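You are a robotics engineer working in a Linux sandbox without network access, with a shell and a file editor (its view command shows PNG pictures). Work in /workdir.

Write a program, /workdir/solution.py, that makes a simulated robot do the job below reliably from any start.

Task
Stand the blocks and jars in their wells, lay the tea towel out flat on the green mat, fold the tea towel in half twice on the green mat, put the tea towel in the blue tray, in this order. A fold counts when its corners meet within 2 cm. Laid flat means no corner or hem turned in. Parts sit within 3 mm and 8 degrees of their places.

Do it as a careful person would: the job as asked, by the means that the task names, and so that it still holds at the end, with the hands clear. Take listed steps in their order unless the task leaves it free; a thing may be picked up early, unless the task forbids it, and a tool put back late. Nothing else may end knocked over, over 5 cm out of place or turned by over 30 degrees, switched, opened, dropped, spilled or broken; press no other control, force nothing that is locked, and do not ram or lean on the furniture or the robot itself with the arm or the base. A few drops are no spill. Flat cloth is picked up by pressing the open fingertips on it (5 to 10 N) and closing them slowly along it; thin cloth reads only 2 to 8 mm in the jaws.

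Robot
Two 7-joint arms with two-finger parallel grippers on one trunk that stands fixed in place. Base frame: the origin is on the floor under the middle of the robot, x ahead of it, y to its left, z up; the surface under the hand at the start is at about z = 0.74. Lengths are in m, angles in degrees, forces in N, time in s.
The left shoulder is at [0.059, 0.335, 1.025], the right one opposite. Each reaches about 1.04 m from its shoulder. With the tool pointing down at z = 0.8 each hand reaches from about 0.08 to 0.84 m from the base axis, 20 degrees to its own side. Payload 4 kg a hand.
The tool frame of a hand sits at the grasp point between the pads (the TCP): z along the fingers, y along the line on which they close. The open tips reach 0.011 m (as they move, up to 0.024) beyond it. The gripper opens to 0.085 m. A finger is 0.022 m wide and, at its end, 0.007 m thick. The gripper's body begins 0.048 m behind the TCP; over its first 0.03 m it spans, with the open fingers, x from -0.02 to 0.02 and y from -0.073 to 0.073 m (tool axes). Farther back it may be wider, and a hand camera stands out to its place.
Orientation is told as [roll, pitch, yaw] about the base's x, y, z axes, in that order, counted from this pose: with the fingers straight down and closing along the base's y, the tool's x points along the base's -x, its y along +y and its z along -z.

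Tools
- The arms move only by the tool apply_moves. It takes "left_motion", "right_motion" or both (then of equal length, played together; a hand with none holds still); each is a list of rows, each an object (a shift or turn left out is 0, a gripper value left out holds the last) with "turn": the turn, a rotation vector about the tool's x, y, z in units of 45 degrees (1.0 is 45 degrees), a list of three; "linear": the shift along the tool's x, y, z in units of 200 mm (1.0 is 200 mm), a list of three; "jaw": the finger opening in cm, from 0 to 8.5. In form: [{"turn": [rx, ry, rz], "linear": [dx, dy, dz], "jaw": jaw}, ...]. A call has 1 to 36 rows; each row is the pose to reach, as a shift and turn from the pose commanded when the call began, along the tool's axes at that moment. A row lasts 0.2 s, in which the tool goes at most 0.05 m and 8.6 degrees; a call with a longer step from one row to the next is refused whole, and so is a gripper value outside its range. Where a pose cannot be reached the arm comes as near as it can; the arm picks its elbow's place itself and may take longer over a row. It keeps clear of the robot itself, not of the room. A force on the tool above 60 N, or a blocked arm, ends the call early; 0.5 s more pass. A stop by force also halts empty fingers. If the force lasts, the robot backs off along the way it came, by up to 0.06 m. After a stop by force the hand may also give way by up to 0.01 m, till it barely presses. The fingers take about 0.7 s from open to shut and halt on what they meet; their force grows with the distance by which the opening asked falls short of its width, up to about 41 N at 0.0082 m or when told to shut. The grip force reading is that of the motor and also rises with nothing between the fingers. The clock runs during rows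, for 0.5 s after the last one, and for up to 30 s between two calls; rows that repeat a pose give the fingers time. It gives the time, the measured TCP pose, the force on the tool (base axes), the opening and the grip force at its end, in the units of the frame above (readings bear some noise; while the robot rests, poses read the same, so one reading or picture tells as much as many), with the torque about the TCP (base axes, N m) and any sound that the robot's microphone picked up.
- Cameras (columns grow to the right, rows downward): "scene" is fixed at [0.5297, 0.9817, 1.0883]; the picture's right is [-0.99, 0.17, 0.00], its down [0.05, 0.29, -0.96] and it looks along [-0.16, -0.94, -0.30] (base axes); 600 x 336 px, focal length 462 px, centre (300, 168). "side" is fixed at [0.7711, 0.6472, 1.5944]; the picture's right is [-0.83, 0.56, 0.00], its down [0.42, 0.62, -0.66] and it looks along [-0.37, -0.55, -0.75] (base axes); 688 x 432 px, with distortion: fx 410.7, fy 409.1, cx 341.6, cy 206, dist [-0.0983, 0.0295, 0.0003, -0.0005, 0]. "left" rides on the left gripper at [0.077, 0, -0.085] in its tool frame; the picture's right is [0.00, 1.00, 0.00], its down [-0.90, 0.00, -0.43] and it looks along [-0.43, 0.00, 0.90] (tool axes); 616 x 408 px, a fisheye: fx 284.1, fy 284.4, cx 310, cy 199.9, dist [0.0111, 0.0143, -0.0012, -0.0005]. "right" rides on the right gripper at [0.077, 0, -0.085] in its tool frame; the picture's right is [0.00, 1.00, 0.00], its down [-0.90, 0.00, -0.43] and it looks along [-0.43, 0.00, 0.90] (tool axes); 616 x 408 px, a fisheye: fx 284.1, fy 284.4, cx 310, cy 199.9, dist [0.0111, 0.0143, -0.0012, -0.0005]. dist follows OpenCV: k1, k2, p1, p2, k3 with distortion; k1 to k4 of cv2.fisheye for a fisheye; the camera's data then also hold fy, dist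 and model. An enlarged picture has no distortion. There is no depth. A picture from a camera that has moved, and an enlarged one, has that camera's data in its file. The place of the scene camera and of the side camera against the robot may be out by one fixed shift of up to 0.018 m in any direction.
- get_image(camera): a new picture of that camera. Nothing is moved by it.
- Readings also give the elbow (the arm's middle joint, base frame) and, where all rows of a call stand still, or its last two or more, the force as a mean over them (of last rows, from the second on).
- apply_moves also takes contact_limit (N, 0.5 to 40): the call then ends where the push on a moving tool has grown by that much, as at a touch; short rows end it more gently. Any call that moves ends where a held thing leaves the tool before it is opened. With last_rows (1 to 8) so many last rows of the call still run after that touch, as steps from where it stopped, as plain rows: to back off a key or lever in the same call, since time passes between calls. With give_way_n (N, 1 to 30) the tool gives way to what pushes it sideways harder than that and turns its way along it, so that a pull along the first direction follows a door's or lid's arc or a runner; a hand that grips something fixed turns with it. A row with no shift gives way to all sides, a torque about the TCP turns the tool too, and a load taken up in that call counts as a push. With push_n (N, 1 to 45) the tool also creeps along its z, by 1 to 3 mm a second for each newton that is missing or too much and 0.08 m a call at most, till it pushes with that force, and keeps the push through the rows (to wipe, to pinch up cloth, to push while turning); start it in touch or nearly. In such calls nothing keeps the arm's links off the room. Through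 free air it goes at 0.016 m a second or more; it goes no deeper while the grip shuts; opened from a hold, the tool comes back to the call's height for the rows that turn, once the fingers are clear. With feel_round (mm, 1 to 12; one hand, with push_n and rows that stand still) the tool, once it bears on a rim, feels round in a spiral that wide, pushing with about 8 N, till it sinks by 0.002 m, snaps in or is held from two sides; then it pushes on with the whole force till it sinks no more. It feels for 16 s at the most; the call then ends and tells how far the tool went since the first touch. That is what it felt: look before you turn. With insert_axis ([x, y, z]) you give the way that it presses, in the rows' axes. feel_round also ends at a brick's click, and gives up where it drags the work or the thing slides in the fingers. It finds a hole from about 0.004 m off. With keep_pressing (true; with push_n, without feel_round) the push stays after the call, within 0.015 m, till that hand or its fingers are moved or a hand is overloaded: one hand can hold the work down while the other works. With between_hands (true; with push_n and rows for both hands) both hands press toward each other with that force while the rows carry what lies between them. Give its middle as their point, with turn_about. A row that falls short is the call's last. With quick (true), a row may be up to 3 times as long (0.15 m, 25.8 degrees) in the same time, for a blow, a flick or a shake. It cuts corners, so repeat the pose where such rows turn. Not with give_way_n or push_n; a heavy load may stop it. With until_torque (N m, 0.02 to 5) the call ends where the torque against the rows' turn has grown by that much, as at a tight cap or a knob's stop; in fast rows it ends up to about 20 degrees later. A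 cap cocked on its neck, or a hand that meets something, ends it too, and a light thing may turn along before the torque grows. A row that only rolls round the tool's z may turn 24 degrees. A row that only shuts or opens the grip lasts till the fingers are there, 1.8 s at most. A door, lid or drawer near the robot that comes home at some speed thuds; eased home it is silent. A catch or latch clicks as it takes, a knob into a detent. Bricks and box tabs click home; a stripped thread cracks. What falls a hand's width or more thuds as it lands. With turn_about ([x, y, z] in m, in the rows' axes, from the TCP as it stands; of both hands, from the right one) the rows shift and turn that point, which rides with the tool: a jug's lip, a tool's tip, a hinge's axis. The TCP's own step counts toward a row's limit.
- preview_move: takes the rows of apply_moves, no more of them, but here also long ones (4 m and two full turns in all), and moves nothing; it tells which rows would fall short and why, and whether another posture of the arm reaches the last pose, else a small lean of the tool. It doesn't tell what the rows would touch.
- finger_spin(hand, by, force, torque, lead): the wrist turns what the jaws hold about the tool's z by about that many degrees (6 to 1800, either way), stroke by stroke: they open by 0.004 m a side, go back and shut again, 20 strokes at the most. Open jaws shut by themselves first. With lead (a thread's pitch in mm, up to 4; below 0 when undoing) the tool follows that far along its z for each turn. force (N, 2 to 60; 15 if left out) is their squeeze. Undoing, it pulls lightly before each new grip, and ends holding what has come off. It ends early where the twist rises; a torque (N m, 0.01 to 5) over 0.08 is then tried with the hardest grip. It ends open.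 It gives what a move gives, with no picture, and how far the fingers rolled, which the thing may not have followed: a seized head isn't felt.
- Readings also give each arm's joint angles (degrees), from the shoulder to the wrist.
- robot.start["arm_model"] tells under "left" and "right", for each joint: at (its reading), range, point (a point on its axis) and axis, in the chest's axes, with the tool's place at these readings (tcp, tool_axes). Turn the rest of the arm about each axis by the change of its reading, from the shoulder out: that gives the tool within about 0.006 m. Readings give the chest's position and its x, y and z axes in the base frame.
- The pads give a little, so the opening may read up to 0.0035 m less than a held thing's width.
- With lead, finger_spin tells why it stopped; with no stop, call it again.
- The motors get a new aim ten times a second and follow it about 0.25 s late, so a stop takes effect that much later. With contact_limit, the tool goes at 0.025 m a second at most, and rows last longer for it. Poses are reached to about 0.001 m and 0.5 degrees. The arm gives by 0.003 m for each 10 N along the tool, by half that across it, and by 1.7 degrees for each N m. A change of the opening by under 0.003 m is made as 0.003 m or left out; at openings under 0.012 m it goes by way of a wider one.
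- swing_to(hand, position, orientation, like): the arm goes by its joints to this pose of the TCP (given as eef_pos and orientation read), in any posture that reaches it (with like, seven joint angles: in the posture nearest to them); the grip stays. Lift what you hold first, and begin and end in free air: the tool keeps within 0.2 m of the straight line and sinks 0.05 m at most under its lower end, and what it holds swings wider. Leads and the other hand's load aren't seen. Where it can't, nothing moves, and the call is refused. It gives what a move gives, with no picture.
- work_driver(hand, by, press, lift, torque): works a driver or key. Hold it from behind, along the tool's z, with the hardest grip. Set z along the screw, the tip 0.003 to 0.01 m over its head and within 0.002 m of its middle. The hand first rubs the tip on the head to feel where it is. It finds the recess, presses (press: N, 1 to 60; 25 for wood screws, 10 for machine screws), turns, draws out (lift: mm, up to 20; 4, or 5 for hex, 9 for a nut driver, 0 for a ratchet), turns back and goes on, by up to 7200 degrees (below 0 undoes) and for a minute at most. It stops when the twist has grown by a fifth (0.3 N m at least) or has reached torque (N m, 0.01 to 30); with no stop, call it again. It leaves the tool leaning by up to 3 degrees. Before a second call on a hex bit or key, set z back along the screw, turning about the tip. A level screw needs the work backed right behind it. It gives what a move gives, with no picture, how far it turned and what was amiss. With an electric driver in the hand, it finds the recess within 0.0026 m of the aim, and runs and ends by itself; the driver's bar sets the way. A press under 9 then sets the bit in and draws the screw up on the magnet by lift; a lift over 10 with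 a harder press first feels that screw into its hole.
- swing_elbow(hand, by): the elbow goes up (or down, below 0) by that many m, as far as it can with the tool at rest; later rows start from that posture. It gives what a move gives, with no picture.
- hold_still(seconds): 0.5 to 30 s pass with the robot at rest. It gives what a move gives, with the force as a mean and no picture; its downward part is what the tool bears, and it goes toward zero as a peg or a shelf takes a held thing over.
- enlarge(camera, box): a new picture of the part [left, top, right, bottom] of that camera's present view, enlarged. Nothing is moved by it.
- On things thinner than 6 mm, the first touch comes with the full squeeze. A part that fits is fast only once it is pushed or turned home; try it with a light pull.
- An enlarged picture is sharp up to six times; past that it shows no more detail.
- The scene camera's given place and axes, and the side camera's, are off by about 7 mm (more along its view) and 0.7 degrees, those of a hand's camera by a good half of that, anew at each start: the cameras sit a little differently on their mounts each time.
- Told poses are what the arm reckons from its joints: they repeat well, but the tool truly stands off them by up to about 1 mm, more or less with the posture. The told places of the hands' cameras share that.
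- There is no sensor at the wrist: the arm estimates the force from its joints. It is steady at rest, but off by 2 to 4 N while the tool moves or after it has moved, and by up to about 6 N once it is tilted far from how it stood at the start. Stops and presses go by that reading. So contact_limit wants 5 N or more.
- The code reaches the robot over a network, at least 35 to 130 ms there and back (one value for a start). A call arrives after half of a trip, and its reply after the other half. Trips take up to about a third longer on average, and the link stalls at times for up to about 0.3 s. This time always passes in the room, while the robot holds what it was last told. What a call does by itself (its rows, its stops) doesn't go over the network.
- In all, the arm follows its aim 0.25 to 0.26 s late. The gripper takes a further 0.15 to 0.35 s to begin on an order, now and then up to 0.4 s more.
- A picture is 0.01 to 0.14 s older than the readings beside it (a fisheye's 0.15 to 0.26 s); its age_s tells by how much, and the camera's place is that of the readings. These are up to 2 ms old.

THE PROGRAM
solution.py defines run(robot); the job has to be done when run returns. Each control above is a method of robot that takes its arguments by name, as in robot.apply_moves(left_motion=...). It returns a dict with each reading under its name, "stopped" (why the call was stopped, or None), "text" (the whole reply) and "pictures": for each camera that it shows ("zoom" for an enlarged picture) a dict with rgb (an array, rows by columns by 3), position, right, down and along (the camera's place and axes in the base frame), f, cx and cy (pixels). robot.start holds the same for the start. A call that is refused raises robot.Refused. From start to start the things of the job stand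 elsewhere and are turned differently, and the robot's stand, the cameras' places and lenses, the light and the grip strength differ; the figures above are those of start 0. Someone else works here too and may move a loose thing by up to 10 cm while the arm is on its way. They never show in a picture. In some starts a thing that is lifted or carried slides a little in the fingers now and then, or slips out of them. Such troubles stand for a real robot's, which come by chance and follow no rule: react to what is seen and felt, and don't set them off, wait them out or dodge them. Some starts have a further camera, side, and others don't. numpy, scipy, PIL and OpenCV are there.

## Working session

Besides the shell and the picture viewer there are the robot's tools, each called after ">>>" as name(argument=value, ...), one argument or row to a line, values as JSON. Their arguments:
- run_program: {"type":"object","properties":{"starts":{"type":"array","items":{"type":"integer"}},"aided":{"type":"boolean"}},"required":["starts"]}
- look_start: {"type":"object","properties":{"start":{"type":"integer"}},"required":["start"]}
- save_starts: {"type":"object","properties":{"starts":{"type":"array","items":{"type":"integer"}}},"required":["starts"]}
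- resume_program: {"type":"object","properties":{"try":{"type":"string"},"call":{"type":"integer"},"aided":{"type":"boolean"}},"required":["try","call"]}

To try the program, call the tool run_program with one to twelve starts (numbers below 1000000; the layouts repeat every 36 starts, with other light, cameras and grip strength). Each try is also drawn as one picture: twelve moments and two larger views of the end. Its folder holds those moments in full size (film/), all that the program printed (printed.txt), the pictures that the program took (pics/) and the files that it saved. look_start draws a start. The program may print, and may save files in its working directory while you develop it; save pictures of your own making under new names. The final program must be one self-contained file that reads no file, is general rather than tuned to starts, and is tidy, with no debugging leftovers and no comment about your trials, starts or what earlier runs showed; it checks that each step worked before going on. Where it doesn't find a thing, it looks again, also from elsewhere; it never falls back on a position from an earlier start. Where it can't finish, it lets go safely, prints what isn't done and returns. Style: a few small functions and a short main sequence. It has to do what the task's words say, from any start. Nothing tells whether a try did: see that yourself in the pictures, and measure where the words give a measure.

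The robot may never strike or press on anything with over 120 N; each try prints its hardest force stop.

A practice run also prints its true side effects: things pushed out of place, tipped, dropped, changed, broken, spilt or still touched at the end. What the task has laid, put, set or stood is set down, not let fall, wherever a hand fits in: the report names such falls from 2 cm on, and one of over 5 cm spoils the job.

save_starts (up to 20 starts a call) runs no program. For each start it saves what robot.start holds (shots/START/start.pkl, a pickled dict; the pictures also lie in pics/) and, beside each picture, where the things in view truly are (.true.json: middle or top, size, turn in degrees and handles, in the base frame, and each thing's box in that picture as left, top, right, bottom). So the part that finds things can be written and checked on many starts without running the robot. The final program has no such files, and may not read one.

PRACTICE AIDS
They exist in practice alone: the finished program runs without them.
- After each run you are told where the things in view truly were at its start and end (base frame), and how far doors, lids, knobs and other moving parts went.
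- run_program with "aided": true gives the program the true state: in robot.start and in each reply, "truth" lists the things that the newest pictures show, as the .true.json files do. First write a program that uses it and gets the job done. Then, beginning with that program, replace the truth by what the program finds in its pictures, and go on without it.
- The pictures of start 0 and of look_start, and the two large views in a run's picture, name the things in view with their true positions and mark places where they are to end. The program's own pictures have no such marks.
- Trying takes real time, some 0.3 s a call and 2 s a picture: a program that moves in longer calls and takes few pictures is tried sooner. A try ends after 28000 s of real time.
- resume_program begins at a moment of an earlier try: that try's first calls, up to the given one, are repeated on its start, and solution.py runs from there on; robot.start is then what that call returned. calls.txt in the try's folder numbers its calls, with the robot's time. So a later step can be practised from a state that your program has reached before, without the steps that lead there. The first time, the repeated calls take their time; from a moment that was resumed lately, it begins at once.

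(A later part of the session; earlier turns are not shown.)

```bash
cd /workdir; mkdir -p v; cat > /tmp/a.py <<'E'
import pickle, json, numpy as np, cv2, glob
def mont(ims,n,fn):
    while len(ims)%n: ims.append(np.zeros_like(ims[0]))
    cv2.imwrite(fn,np.vstack([np.hstack(ims[i:i+n]) for i in range(0,len(ims),n)]))
S=[pickle.load(open(f'shots/{i}/start.pkl','rb')) for i in range(20)]
mont([s['pictures']['left']['rgb'][...,::-1] for s in S[:12]],3,'v/left.png')
mont([s['pictures']['right']['rgb'][...,::-1] for s in S[:12]],3,'v/right.png')
mont([s['pictures']['scene']['rgb'][...,::-1] for s in S[:12]],3,'v/scene.png')
mont([s['pictures']['side']['rgb'][...,::-1] for s in S[:12]],3,'v/side.png')
for i in range(20):
    T={}
    for f in glob.glob(f'shots/{i}/pics/*.true.json'):
        for t in json.load(open(f))['things']:
            T[t['name']+str(t.get('centre',''))]=t
    b=[t for t in T.values() if 'board' in t['name']][0]['centre']
    print(i,[(t['name'][:5],np.round(np.subtract(t['centre'],b)[:2]*1000).astype(int).tolist(),t['yaw'],t['size']) if i<3 else (t['name'][:5],np.round(np.subtract(t['centre'],b)[:2]*1000).astype(int).tolist()) for t in T.values() if 'block' in t['name'] and 'holder' not in t['name'] or 'jar' in t['name']])
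    print(S[i]['pictures']['scene']['position'],S[i]['pictures']['side']['position'])
E
python3 /tmp/a.py
```

```text
0 [('round', [-36, -84], 76.0, [0.034, 0.034, 0.04]), ('squar', [-112, 73], 77.0, [0.03, 0.03, 0.04]), ('oblon', [-40, 0], -82.0, [0.02, 0.042, 0.04]), ('three', [-131, -54], -40.0, [0.04, 0.034, 0.04]), ('six-s', [-50, 62], -78.0, [0.037, 0.032, 0.04]), ('ink j', [-95, 0], -90.0, [0.024, 0.024, 0.042]), ('ink j', [-142, 11], -80.0, [0.024, 0.024, 0.042])]
[0.5297 0.9817 1.0883] [0.7711 0.6472 1.5944]
1 [('round', [-45, -60], -90.0, [0.034, 0.034, 0.04]), ('squar', [-189, 84], 111.0, [0.03, 0.03, 0.04]), ('oblon', [-98, -41], -106.0, [0.02, 0.042, 0.04]), ('three', [-162, -73], 173.0, [0.04, 0.034, 0.04]), ('six-s', [-78, 111], -56.0, [0.037, 0.032, 0.04]), ('ink j', [-64, 48], -133.0, [0.024, 0.024, 0.042]), ('ink j', [-141, 15], 5.0, [0.024, 0.024, 0.042])]
[ 0.7386 -0.779   1.0304] [0.1517 0.9565 1.3917]
2 [('round', [-38, -91], 104.0, [0.034, 0.034, 0.04]), ('squar', [-164, 107], -121.0, [0.03, 0.03, 0.04]), ('oblon', [-40, 0], -82.0, [0.02, 0.042, 0.04]), ('three', [-111, -57], 39.0, [0.04, 0.034, 0.04]), ('six-s', [-71, 110], -72.0, [0.037, 0.032, 0.04]), ('ink j', [-17, 45], -177.0, [0.024, 0.024, 0.042]), ('ink j', [-148, 0], -90.0, [0.024, 0.024, 0.042])]
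[0.7783 0.8665 1.2819] [ 0.7786 -0.7204  1.4758]
3 [('round', [-40, -92]), ('squar', [-95, 93]), ('oblon', [-40, 0]), ('three', [-131, -54]), ('six-s', [-27, 93]), ('ink j', [-95, 0]), ('ink j', [-148, 0])]
[0.1125 0.9504 1.2234] [ 0.7811 -0.6238  1.5098]
4 [('round', [-19, -64]), ('squar', [-171, 85]), ('oblon', [-40, 0]), ('three', [-140, -61]), ('six-s', [-27, 61]), ('ink j', [-65, -127]), ('ink j', [-89, 47])]
[0.6947 0.8823 1.0914] [ 0.7433 -0.67    1.4664]
5 [('round', [-67, -86]), ('squar', [-164, 65]), ('oblon', [-97, 14]), ('three', [-164, -141]), ('six-s', [-99, 75]), ('ink j', [-31, 55]), ('ink j', [-148, 0])]
[0.4089 0.9361 1.2878] [ 0.6294 -1.0277  1.6696]
6 [('round', [-45, -60]), ('squar', [-172, -12]), ('oblon', [-40, 0]), ('three', [-79, -129]), ('six-s', [-28, 56]), ('ink j', [-95, 0]), ('ink j', [-122, -49])]
[0.0873 0.9517 1.1343] [ 0.7404 -0.8807  1.8493]
7 [('round', [-56, -77]), ('squar', [-135, 62]), ('oblon', [-40, 0]), ('three', [-117, -49]), ('six-s', [-50, 62]), ('ink j', [-151, -120]), ('ink j', [-122, -1])]
[0.6052 1.0095 1.154 ] [ 0.8282 -0.6125  1.5097]
8 [('round', [-110, 66]), ('squar', [-166, 75]), ('oblon', [-40, 0]), ('three', [-164, -98]), ('six-s', [-50, 62]), ('ink j', [-21, -66]), ('ink j', [-148, 0])]
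[0.8258 0.931  1.0436] [ 0.9427 -0.6088  1.9953]
9 [('round', [-46, -80]), ('squar', [-156, 48]), ('oblon', [-40, 0]), ('three', [-167, -66]), ('six-s', [-45, 89]), ('ink j', [-95, 0]), ('ink j', [-104, 94])]
[0.6729 0.9949 1.1686] [ 0.7465 -0.6282  1.4099]
10 [('round', [-67, -70]), ('squar', [-172, 87]), ('oblon', [-40, 0]), ('three', [-123, -56]), ('six-s', [-81, 109]), ('ink j', [-18, 62]), ('ink j', [-168, -3])]
[ 0.4399 -0.9018  1.2086] [0.7521 0.8236 1.4586]
11 [('round', [-45, -60]), ('squar', [-102, 57]), ('oblon', [-40, 0]), ('three', [-126, -79]), ('six-s', [-24, 108]), ('ink j', [-99, -19]), ('ink j', [-169, 28])]
[ 0.8025 -0.7732  1.2789] [0.6306 0.9588 1.3767]
12 [('round', [-45, -60]), ('squar', [-189, 92]), ('oblon', [-26, 2]), ('three', [-139, -77]), ('six-s', [-58, 108]), ('ink j', [-95, 0]), ('ink j', [-148, 0])]
[0.2043 1.0141 1.2993] [ 0.8086 -0.3711  1.747 ]
13 [('round', [-45, -60]), ('squar', [-135, 62]), ('oblon', [-40, 0]), ('three', [-155, -73]), ('six-s', [-63, 88]), ('ink j', [-95, 0]), ('ink j', [-148, 0])]
[ 0.2813 -0.8718  1.1192] [ 0.7614 -0.631   1.5308]
14 [('round', [-90, -81]), ('squar', [-185, 86]), ('oblon', [-40, 0]), ('three', [-161, -86]), ('six-s', [-73, 91]), ('ink j', [-95, 0]), ('ink j', [-149, -40])]
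[0.7373 0.9041 1.0893] [ 0.8292 -0.7363  1.4372]
15 [('round', [-63, -111]), ('squar', [-147, 49]), ('oblon', [-48, -45]), ('three', [-131, -54]), ('six-s', [-50, 62]), ('ink j', [-95, 0]), ('ink j', [-148, 0])]
[0.8841 0.7667 1.2653] [ 0.8794 -0.5938  1.5591]
16 [('round', [-38, -54]), ('squar', [-110, 83]), ('oblon', [-165, -88]), ('three', [-91, -133]), ('six-s', [-50, 109]), ('ink j', [-95, 0]), ('ink j', [-139, 9])]
[0.4048 1.0673 1.3181] [0.7674 1.1119 1.8227]
17 [('round', [-45, -60]), ('squar', [-132, 113]), ('oblon', [-40, 0]), ('three', [-131, -54]), ('six-s', [-104, 50]), ('ink j', [-95, 0]), ('ink j', [-148, 0])]
[ 0.581  -0.7951  1.1583] [-0.1245  1.5344  1.7776]
18 [('round', [-25, 58]), ('squar', [-170, 83]), ('oblon', [-40, 0]), ('three', [-158, -51]), ('six-s', [-101, 80]), ('ink j', [-95, 0]), ('ink j', [-148, 0])]
[0.1157 0.9365 1.0614] [ 0.9356 -0.5982  1.4713]
19 [('round', [-25, -59]), ('squar', [-123, 55]), ('oblon', [-40, 0]), ('three', [-167, -68]), ('six-s', [-50, 62]), ('ink j', [-112, -67]), ('ink j', [-148, 0])]
[ 0.3712 -0.8359  1.2554] [ 0.8707 -0.5906  1.4676]
```

View /workdir/v/left.png

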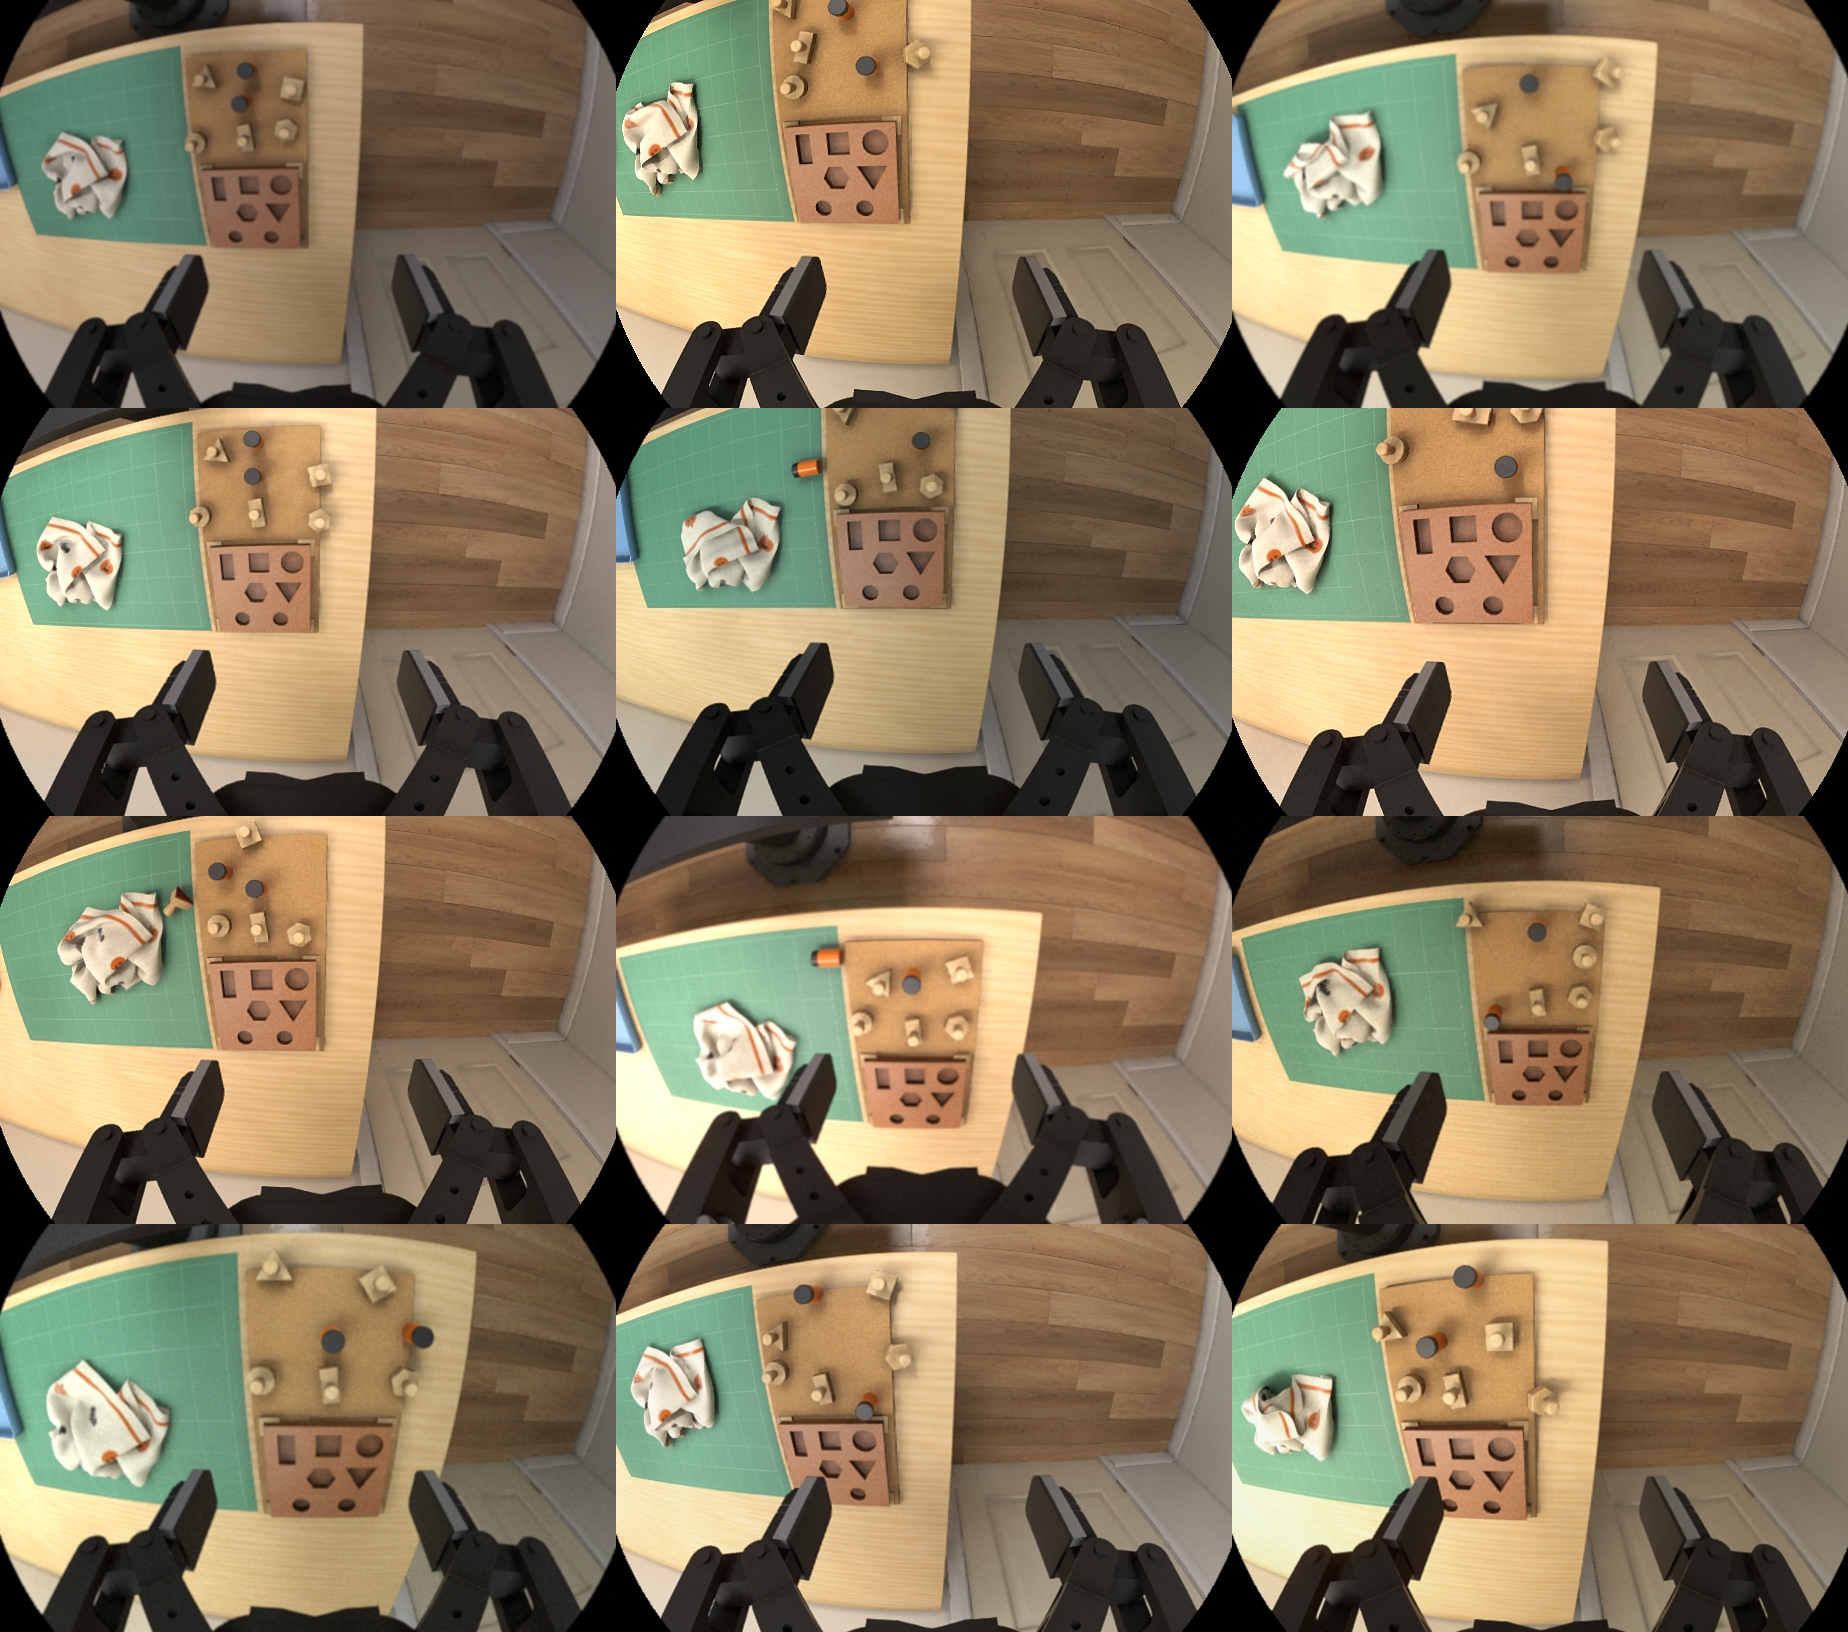

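View /workdir/v/side.png

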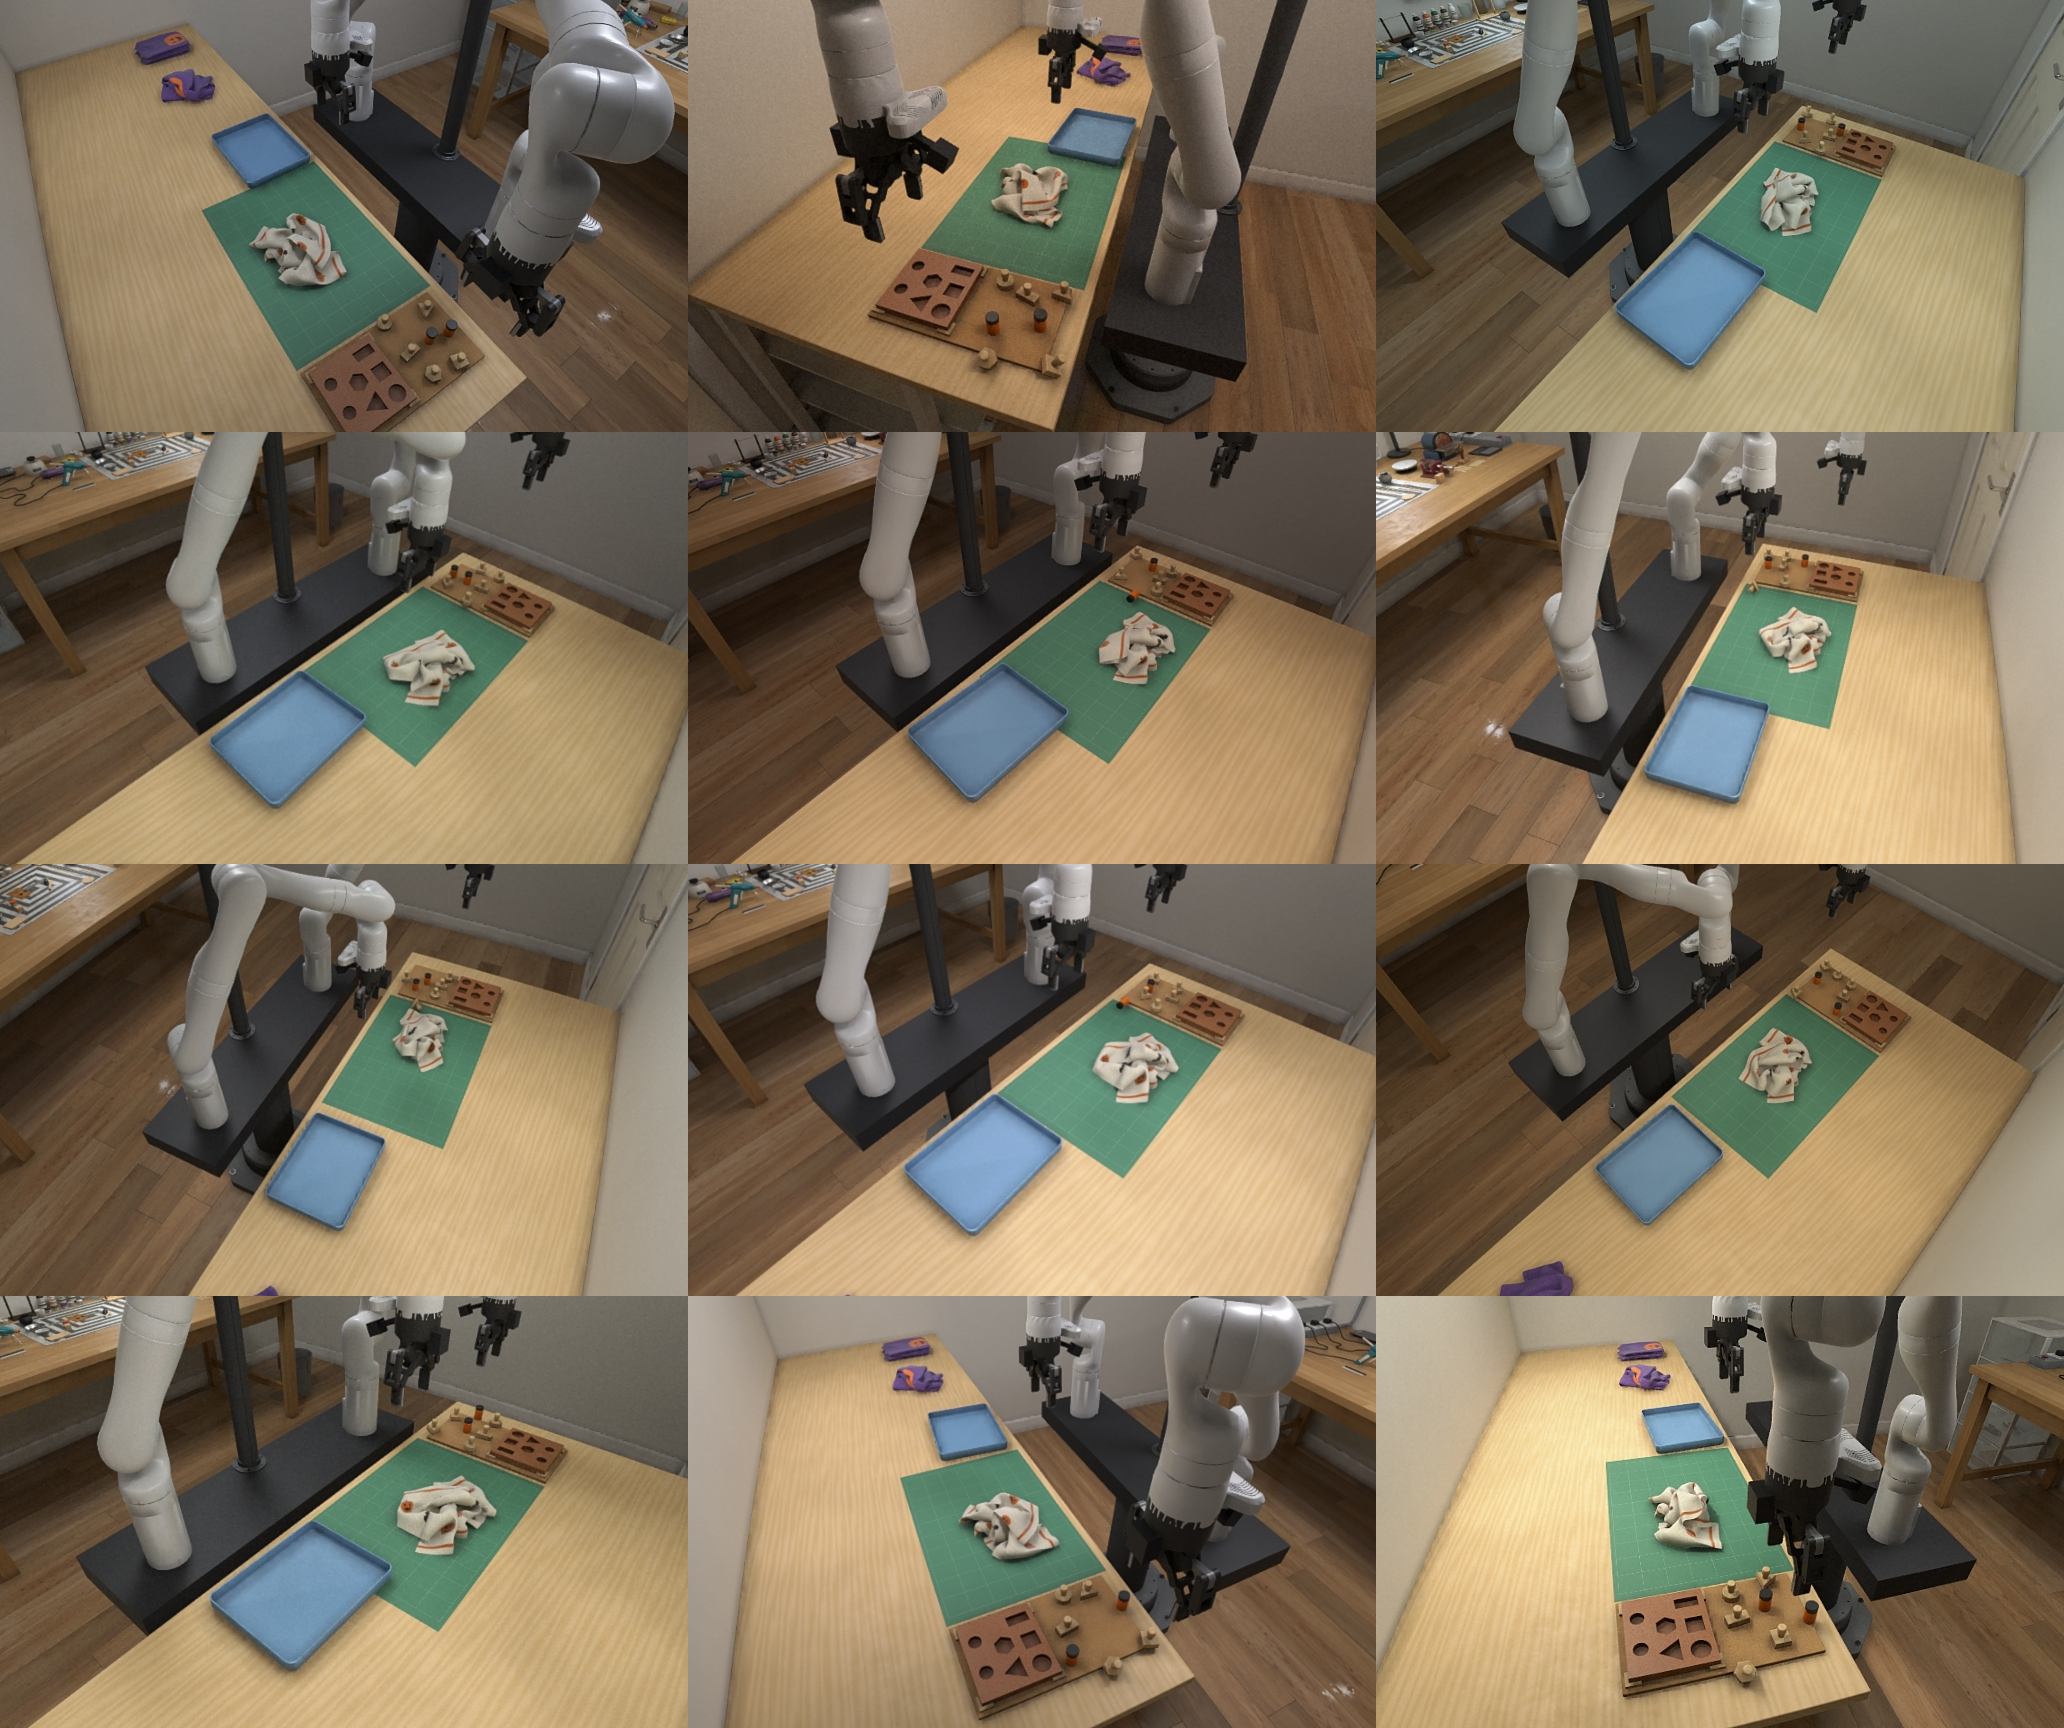

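View /workdir/v/scene.png

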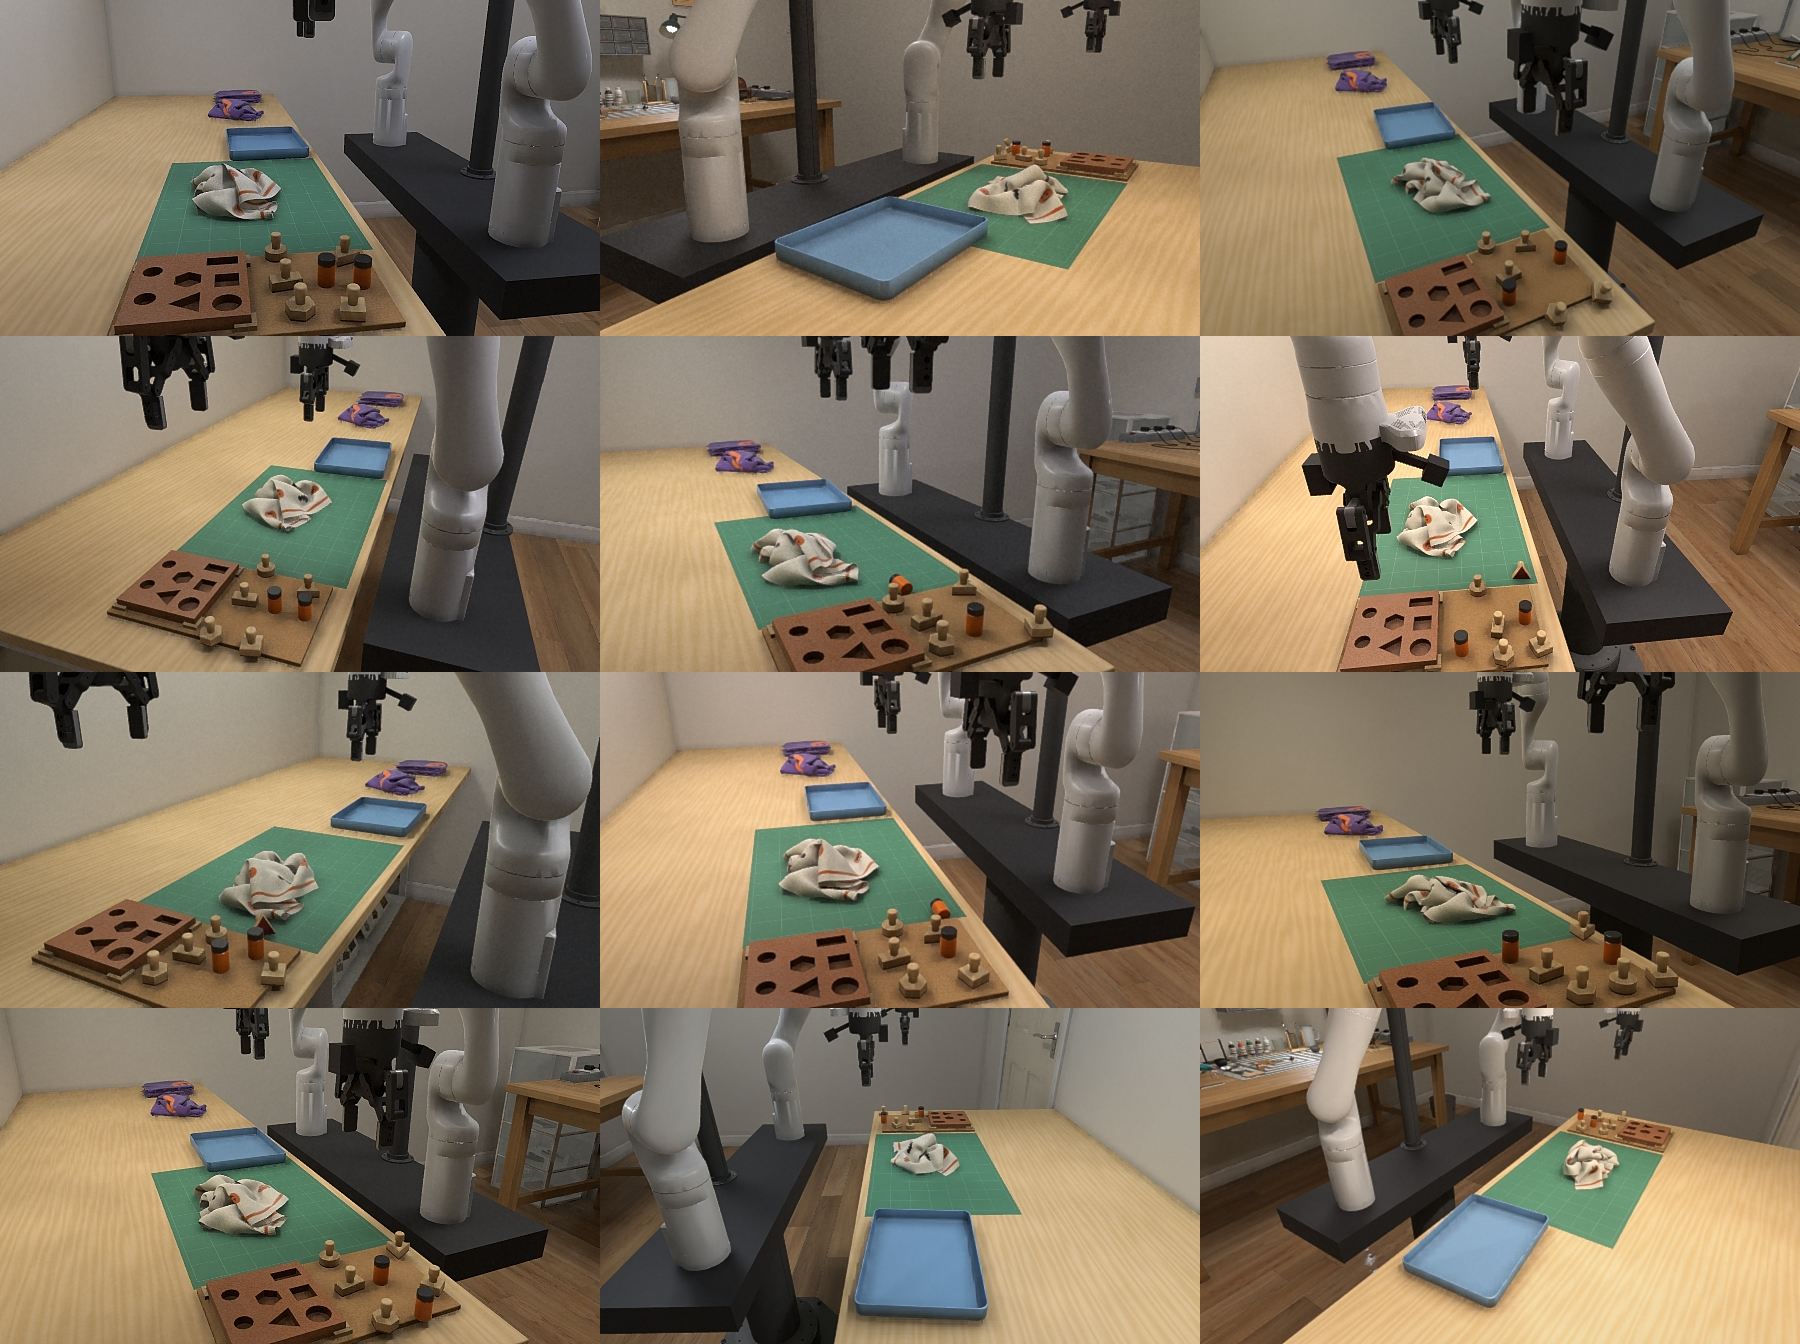

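>>> save_starts(
  starts=[20,21,22,23,24,25,26,27,28,29,30,31,32,33,34,35,36,37,40,41],
)

```text
shots/20: start.pkl, pics/000_scene.true.json, pics/000_right.true.json, pics/000_left.true.json, pics/000_side.true.json
shots/21: start.pkl, pics/000_scene.true.json, pics/000_right.true.json, pics/000_left.true.json, pics/000_side.true.json
shots/22: start.pkl, pics/000_scene.true.json, pics/000_right.true.json, pics/000_left.true.json, pics/000_side.true.json
shots/23: start.pkl, pics/000_scene.true.json, pics/000_right.true.json, pics/000_left.true.json, pics/000_side.true.json
shots/24: start.pkl, pics/000_scene.true.json, pics/000_right.true.json, pics/000_left.true.json, pics/000_side.true.json
shots/25: start.pkl, pics/000_scene.true.json, pics/000_right.true.json, pics/000_left.true.json, pics/000_side.true.json
shots/26: start.pkl, pics/000_scene.true.json, pics/000_right.true.json, pics/000_left.true.json, pics/000_side.true.json
shots/27: start.pkl, pics/000_scene.true.json, pics/000_right.true.json, pics/000_left.true.json, pics/000_side.true.json
shots/28: start.pkl, pics/000_scene.true.json, pics/000_right.true.json, pics/000_left.true.json, pics/000_side.true.json
shots/29: start.pkl, pics/000_scene.true.json, pics/000_right.true.json, pics/000_left.true.json, pics/000_side.true.json
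shots/30: start.pkl, pics/000_scene.true.json, pics/000_right.true.json, pics/000_left.true.json, pics/000_side.true.json
shots/31: start.pkl, pics/000_scene.true.json, pics/000_right.true.json, pics/000_left.true.json, pics/000_side.true.json
shots/32: start.pkl, pics/000_scene.true.json, pics/000_right.true.json, pics/000_left.true.json, pics/000_side.true.json
shots/33: start.pkl, pics/000_scene.true.json, pics/000_right.true.json, pics/000_left.true.json, pics/000_side.true.json
shots/34: start.pkl, pics/000_scene.true.json, pics/000_right.true.json, pics/000_left.true.json, pics/000_side.true.json
shots/35: start.pkl, pics/000_scene.true.json, pics/000_right.true.json, pics/000_left.true.json, pics/000_side.true.json
shots/36: start.pkl, pics/000_scene.true.json, pics/000_right.true.json, pics/000_left.true.json, pics/000_side.true.json
shots/37: start.pkl, pics/000_scene.true.json, pics/000_right.true.json, pics/000_left.true.json, pics/000_side.true.json
shots/40: start.pkl, pics/000_scene.true.json, pics/000_right.true.json, pics/000_left.true.json, pics/000_side.true.json
shots/41: start.pkl, pics/000_scene.true.json, pics/000_right.true.json, pics/000_left.true.json, pics/000_side.true.json
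```

```bash
cd /workdir; cat > /tmp/a.py <<'E'
import pickle, json, numpy as np, cv2, glob
for i in list(range(38))+[40,41]:
    T={}
    for f in glob.glob(f'shots/{i}/pics/*.true.json'):
        for t in json.load(open(f))['things']:
            T[t['name']+str(t.get('centre',''))]=t
    b=[t for t in T.values() if 'board' in t['name']][0]['centre']
    s=pickle.load(open(f'shots/{i}/start.pkl','rb'))
    tw=[t for t in T.values() if 'towel' in t['name']][0]
    c=np.array(tw['own_corners'])
    print(i,b[:2],list(s['pictures']) if len(s['pictures'])<4 else '',[(t['name'][:5],np.round(np.subtract(t['centre'],b)*1000).astype(int).tolist(),t['yaw'],t['tilt']) for t in T.values() if t.get('tilt',0)>0], set(t['name'] for t in T.values())-{'round printing block','square printing block','oblong printing block','three-sided printing block','six-sided printing block','ink jar','tea towel','green mat','linen tray','printing set board','printing block holder','blue tray'})
    print('      ',np.round((c-np.r_[tw['centre'][:2],.74])*1000).astype(int).tolist())
E
python3 /tmp/a.py
```

```text
0 [0.513, 0.445]  [] set()
       [[28, -131, 1], [65, 16, 1], [-74, 88, 1], [-45, -43, 1]]
1 [0.413, 0.495]  [('squar', [-189, 84, 16], 111.0, 35), ('six-s', [-78, 111, 16], -56.0, 22)] set()
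       [[58, -129, 1], [63, 23, 2], [-90, 61, 1], [-60, -67, 5]]
2 [0.563, 0.395]  [('squar', [-164, 107, 18], -121.0, 23), ('six-s', [-71, 110, 17], -72.0, 21)] set()
       [[41, -122, 1], [44, 43, 1], [-91, 74, 1], [-36, -101, 1]]
3 [0.413, 0.445]  [] set()
       [[18, -135, 1], [63, 8, 1], [-62, 95, 1], [-69, -58, 3]]
4 [0.413, 0.395]  [('ink j', [-65, -127, 4], -177.0, 90)] set()
       [[5, -133, 1], [59, 10, 2], [-69, 88, 1], [6, -78, 41]]
5 [0.463, 0.445]  [('three', [-164, -141, 9], -6.0, 90)] set()
       [[6, -147, 1], [67, -11, 1], [-58, 97, 1], [-66, -18, 1]]
6 [0.513, 0.495]  [('three', [-79, -129, 1], -140.0, 90)] set()
       [[46, -136, 1], [48, 33, 1], [-85, 71, 1], [-40, -49, 3]]
7 [0.513, 0.495]  [('ink j', [-151, -120, 4], 0.0, 90)] set()
       [[19, -144, 1], [60, 23, 1], [-55, 91, 1], [-66, -20, 1]]
8 [0.563, 0.445]  [] set()
       [[51, -121, 1], [58, 32, 1], [-92, 54, 1], [-63, -114, 1]]
9 [0.413, 0.495]  [] set()
       [[4, -150, 1], [61, 17, 1], [-45, 107, 1], [-61, -15, 3]]
10 [0.563, 0.445]  [('six-s', [-81, 109, 17], -87.0, 22)] set()
       [[55, -128, 1], [62, 8, 2], [-91, 69, 1], [-66, -58, 1]]
11 [0.513, 0.495]  [('six-s', [-24, 108, 17], -4.0, 26)] set()
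       [[16, -135, 1], [62, 1, 1], [-64, 99, 1], [-41, -41, 1]]
12 [0.463, 0.495]  [('squar', [-189, 92, 16], 61.0, 34), ('six-s', [-58, 108, 17], 132.0, 26)] set()
       [[36, -142, 1], [50, 22, 1], [-104, 73, 1], [25, 29, 81]]
13 [0.513, 0.495]  [] set()
       [[26, -141, 1], [59, 19, 1], [-70, 96, 1], [-67, -16, 1]]
14 [0.513, 0.395]  [('squar', [-185, 86, 18], 59.0, 22)] set()
       [[37, -122, 1], [61, 3, 2], [-93, 67, 1], [-38, -52, 5]]
15 [0.563, 0.395]  [('round', [-63, -111, 16], 21.0, 21)] set()
       [[37, -138, 1], [60, -2, 2], [-78, 71, 1], [-89, -12, 1]]
16 [0.513, 0.545]  [('three', [-91, -133, 9], 19.0, 90), ('six-s', [-50, 109, 16], 179.0, 24)] set()
       [[55, -128, 1], [68, 2, 2], [-92, 63, 1], [-69, -66, 3]]
17 [0.413, 0.495]  [('squar', [-132, 113, 16], -23.0, 29)] set()
       [[55, -134, 1], [54, 25, 1], [-87, 71, 1], [-7, -71, 59]]
18 [0.513, 0.445]  [] set()
       [[42, -128, 1], [56, 24, 1], [-92, 78, 1], [-72, -58, 1]]
19 [0.513, 0.445]  [] set()
       [[20, -129, 1], [58, 25, 1], [-77, 88, 1], [9, -85, 25]]
20 [0.563, 0.545]  [] set()
       [[24, -125, 1], [54, 30, 1], [-77, 78, 1], [-58, -58, 1]]
21 [0.613, 0.545]  [('three', [-152, -105, 19], -54.0, 18), ('ink j', [-118, 116, 4], -2.0, 90)] set()
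       [[55, -130, 1], [64, 3, 2], [-95, 65, 1], [-15, -83, 45]]
22 [0.613, 0.395]  [('six-s', [-29, 109, 17], -136.0, 22)] set()
       [[-18, -132, 1], [58, -19, 2], [-47, 105, 1], [-71, -26, 1]]
23 [0.413, 0.495]  [('three', [-180, -76, 20], -23.0, 24)] set()
       [[42, -137, 1], [50, 12, 1], [-77, 87, 1], [-40, -54, 1]]
24 [0.463, 0.395]  [] set()
       [[45, -124, 1], [67, 9, 2], [-95, 89, 1], [-71, -76, 1]]
25 [0.513, 0.445]  [('squar', [-187, 69, 16], -175.0, 29), ('six-s', [-43, 107, 17], 157.0, 24)] set()
       [[53, -131, 1], [61, 25, 2], [-96, 66, 1], [-49, -73, 4]]
26 [0.563, 0.545]  [('oblon', [-181, -92, 19], -59.0, 23), ('ink j', [-211, -26, 4], 86.0, 90)] set()
       [[50, -137, 1], [59, 24, 1], [-81, 71, 1], [7, -49, 56]]
27 [0.463, 0.495]  [] set()
       [[-8, -140, 1], [64, -18, 2], [-51, 97, 1], [-94, -19, 1]]
28 [0.463, 0.545]  [] set()
       [[47, -124, 1], [72, 7, 2], [-95, 77, 1], [-45, -93, 1]]
29 [0.563, 0.495]  [('squar', [-187, 49, 17], -20.0, 21), ('ink j', [-133, 131, 4], -1.0, 90)] set()
       [[22, -133, 1], [68, 13, 1], [-73, 74, 1], [-8, -83, 44]]
30 [0.463, 0.445]  [] set()
       [[32, -131, 1], [57, 24, 1], [-81, 87, 1], [12, -90, 15]]
31 [0.513, 0.395]  [('round', [-34, -111, 16], -117.0, 21), ('oblon', [-173, -107, 18], 0.0, 21)] set()
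       [[22, -128, 1], [57, 33, 1], [-73, 95, 1], [-38, -70, 2]]
32 [0.513, 0.495]  [('ink j', [-197, 1, 4], 93.0, 90)] set()
       [[22, -140, 1], [65, -12, 1], [-68, 81, 1], [-82, -45, 3]]
33 [0.513, 0.395]  [('round', [-30, -107, 17], 69.0, 28)] set()
       [[22, -144, 1], [60, 16, 1], [-74, 98, 1], [-51, -51, 2]]
34 [0.513, 0.495]  [] set()
       [[2, -140, 1], [60, -18, 2], [-50, 108, 1], [-19, -73, 37]]
35 [0.413, 0.445]  [] set()
       [[37, -124, 1], [66, 30, 1], [-72, 85, 1], [-33, -92, 4]]
36 [0.513, 0.445]  [] set()
       [[28, -131, 1], [65, 16, 1], [-74, 88, 1], [-45, -43, 1]]
37 [0.413, 0.495]  [('squar', [-189, 84, 16], 111.0, 35), ('six-s', [-78, 111, 16], -56.0, 22)] set()
       [[58, -129, 1], [63, 23, 2], [-90, 61, 1], [-60, -67, 5]]
40 [0.413, 0.395]  [('ink j', [-65, -127, 4], -177.0, 90)] set()
       [[5, -133, 1], [59, 10, 2], [-69, 88, 1], [6, -78, 41]]
41 [0.463, 0.445]  [('three', [-165, -141, 9], -6.0, 90)] set()
       [[6, -147, 1], [67, -11, 1], [-58, 97, 1], [-66, -17, 1]]
```

```bash
mkdir -p /workdir/src; cd /workdir; cat > src/dev0.py <<'E'
import time, pickle, os
import numpy as np, cv2
from scipy.spatial.transform import Rotation as Rot
DOWN = np.diag([-1., 1., -1.])
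def rot(yaw=0, pitch=0, roll=0):
    return Rot.from_euler('xyz', [roll, pitch, yaw], degrees=True).as_matrix() @ DOWN
class Bot:
    def __init__(s, robot):
        s.r = robot; s.last = robot.start; s.n=0
    def pose(s, h):
        r, p, y = s.last[h+'_orientation']
        return np.array(s.last[h+'_eef_pos'], float), rot(y, p, r)
    def call(s, name, **kw):
        t=time.time(); out = getattr(s.r, name)(**kw)
        if 'left_eef_pos' in out: s.last = out
        print(name, 'real %.1f'%(time.time()-t), 't', out.get('time_s'), 'stopped', out.get('stopped'), list(out.get('pictures',{})), flush=True)
        return out
    def go(s, step=0.045, ang=8, hold=0, **kw):
        goals = {h: kw.pop(h) for h in ('left','right') if h in kw}
        goals = {h: (g if isinstance(g, list) else [g]) for h, g in goals.items()}
        cur = {h: s.pose(h) for h in goals}
        path = {h: [] for h in goals}
        for k in range(max(len(g) for g in goals.values())):
            n = 1; seg={}
            for h, g in goals.items():
                p, R, *j = g[min(k, len(g)-1)]
                p0, R0 = cur[h]; p = p0 if p is None else np.array(p, float); R = R0 if R is None else R
                rv = Rot.from_matrix(R0.T @ R).as_rotvec()
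                n = max(n, int(np.ceil(np.linalg.norm(p-p0)/step)), int(np.ceil(np.degrees(np.linalg.norm(rv))/ang)))
                seg[h] = p0, R0, p, rv, j; cur[h] = p, R
            for h, (p0, R0, p, rv, j) in seg.items():
                for i in range(1, n+1):
                    path[h].append((p0+(p-p0)*i/n, R0 @ Rot.from_rotvec(rv*i/n).as_matrix(), j))
        for h in path: path[h] += [path[h][-1]]*hold
        N = len(next(iter(path.values())))
        base = {h: s.pose(h) for h in goals}
        for a in range(0, N, 36):
            args = {}
            for h in goals:
                p0, R0 = base[h]; rows = []
                for p, R, j in path[h][a:a+36]:
                    row = dict(linear=(R0.T @ (p-p0)/0.2).tolist(), turn=(Rot.from_matrix(R0.T @ R).as_rotvec()/(np.pi/4)).tolist())
                    if j: row['jaw'] = j[0]*100
                    rows.append(row)
                args[h+'_motion'] = rows; base[h] = p, R
            out = s.call('apply_moves', **args, **kw)
            if out['stopped']: break
        return out
    def save(s, name, out):
        pickle.dump(out, open(name+'.pkl', 'wb'))
E
cat > src/e1.py <<'E'
def run(robot):
    b = Bot(robot)
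    print(os.getcwd(), os.listdir('.'), os.path.exists('/workdir/src'))
    print([k for k in dir(robot) if not k.startswith('_')])
    o = b.go(left=([0.47,0.445,0.86], rot()), right=([0.5,0.0,1.0], rot()))
    print(o['text']); print(o.keys()); print(o.get('truth'))
    o = b.call('get_image', camera='left'); print(o['text']); print(o.keys()); b.save('a',o)
    o = b.call('enlarge', camera='left', box=[154,20,462,224]); print(o['text']); b.save('b',o)
    print({k:(v if k!='rgb' else v.shape) for k,v in o['pictures']['zoom'].items()})
    o = b.go(left=([0.62,0.445,0.86], rot()))
    o = b.call('enlarge', camera='left', box=[154,20,462,224]); b.save('c',o)
    o = b.call('enlarge', camera='right', box=[250,60,550,300]); b.save('d',o)
    o = b.call('enlarge', camera='scene', box=[250,220,400,330]); b.save('e',o)
    o = b.call('hold_still', seconds=5)
    o = b.call('preview_move', left_motion=[dict(linear=[-3,0,0])]); print(o['text'])
    t=time.time(); a=np.random.rand(1000,1000); a@a; cv2.GaussianBlur(a,(0,0),5); print(time.time()-t)
E
cat src/dev0.py src/e1.py > solution.py
```

```text
(no output)
```

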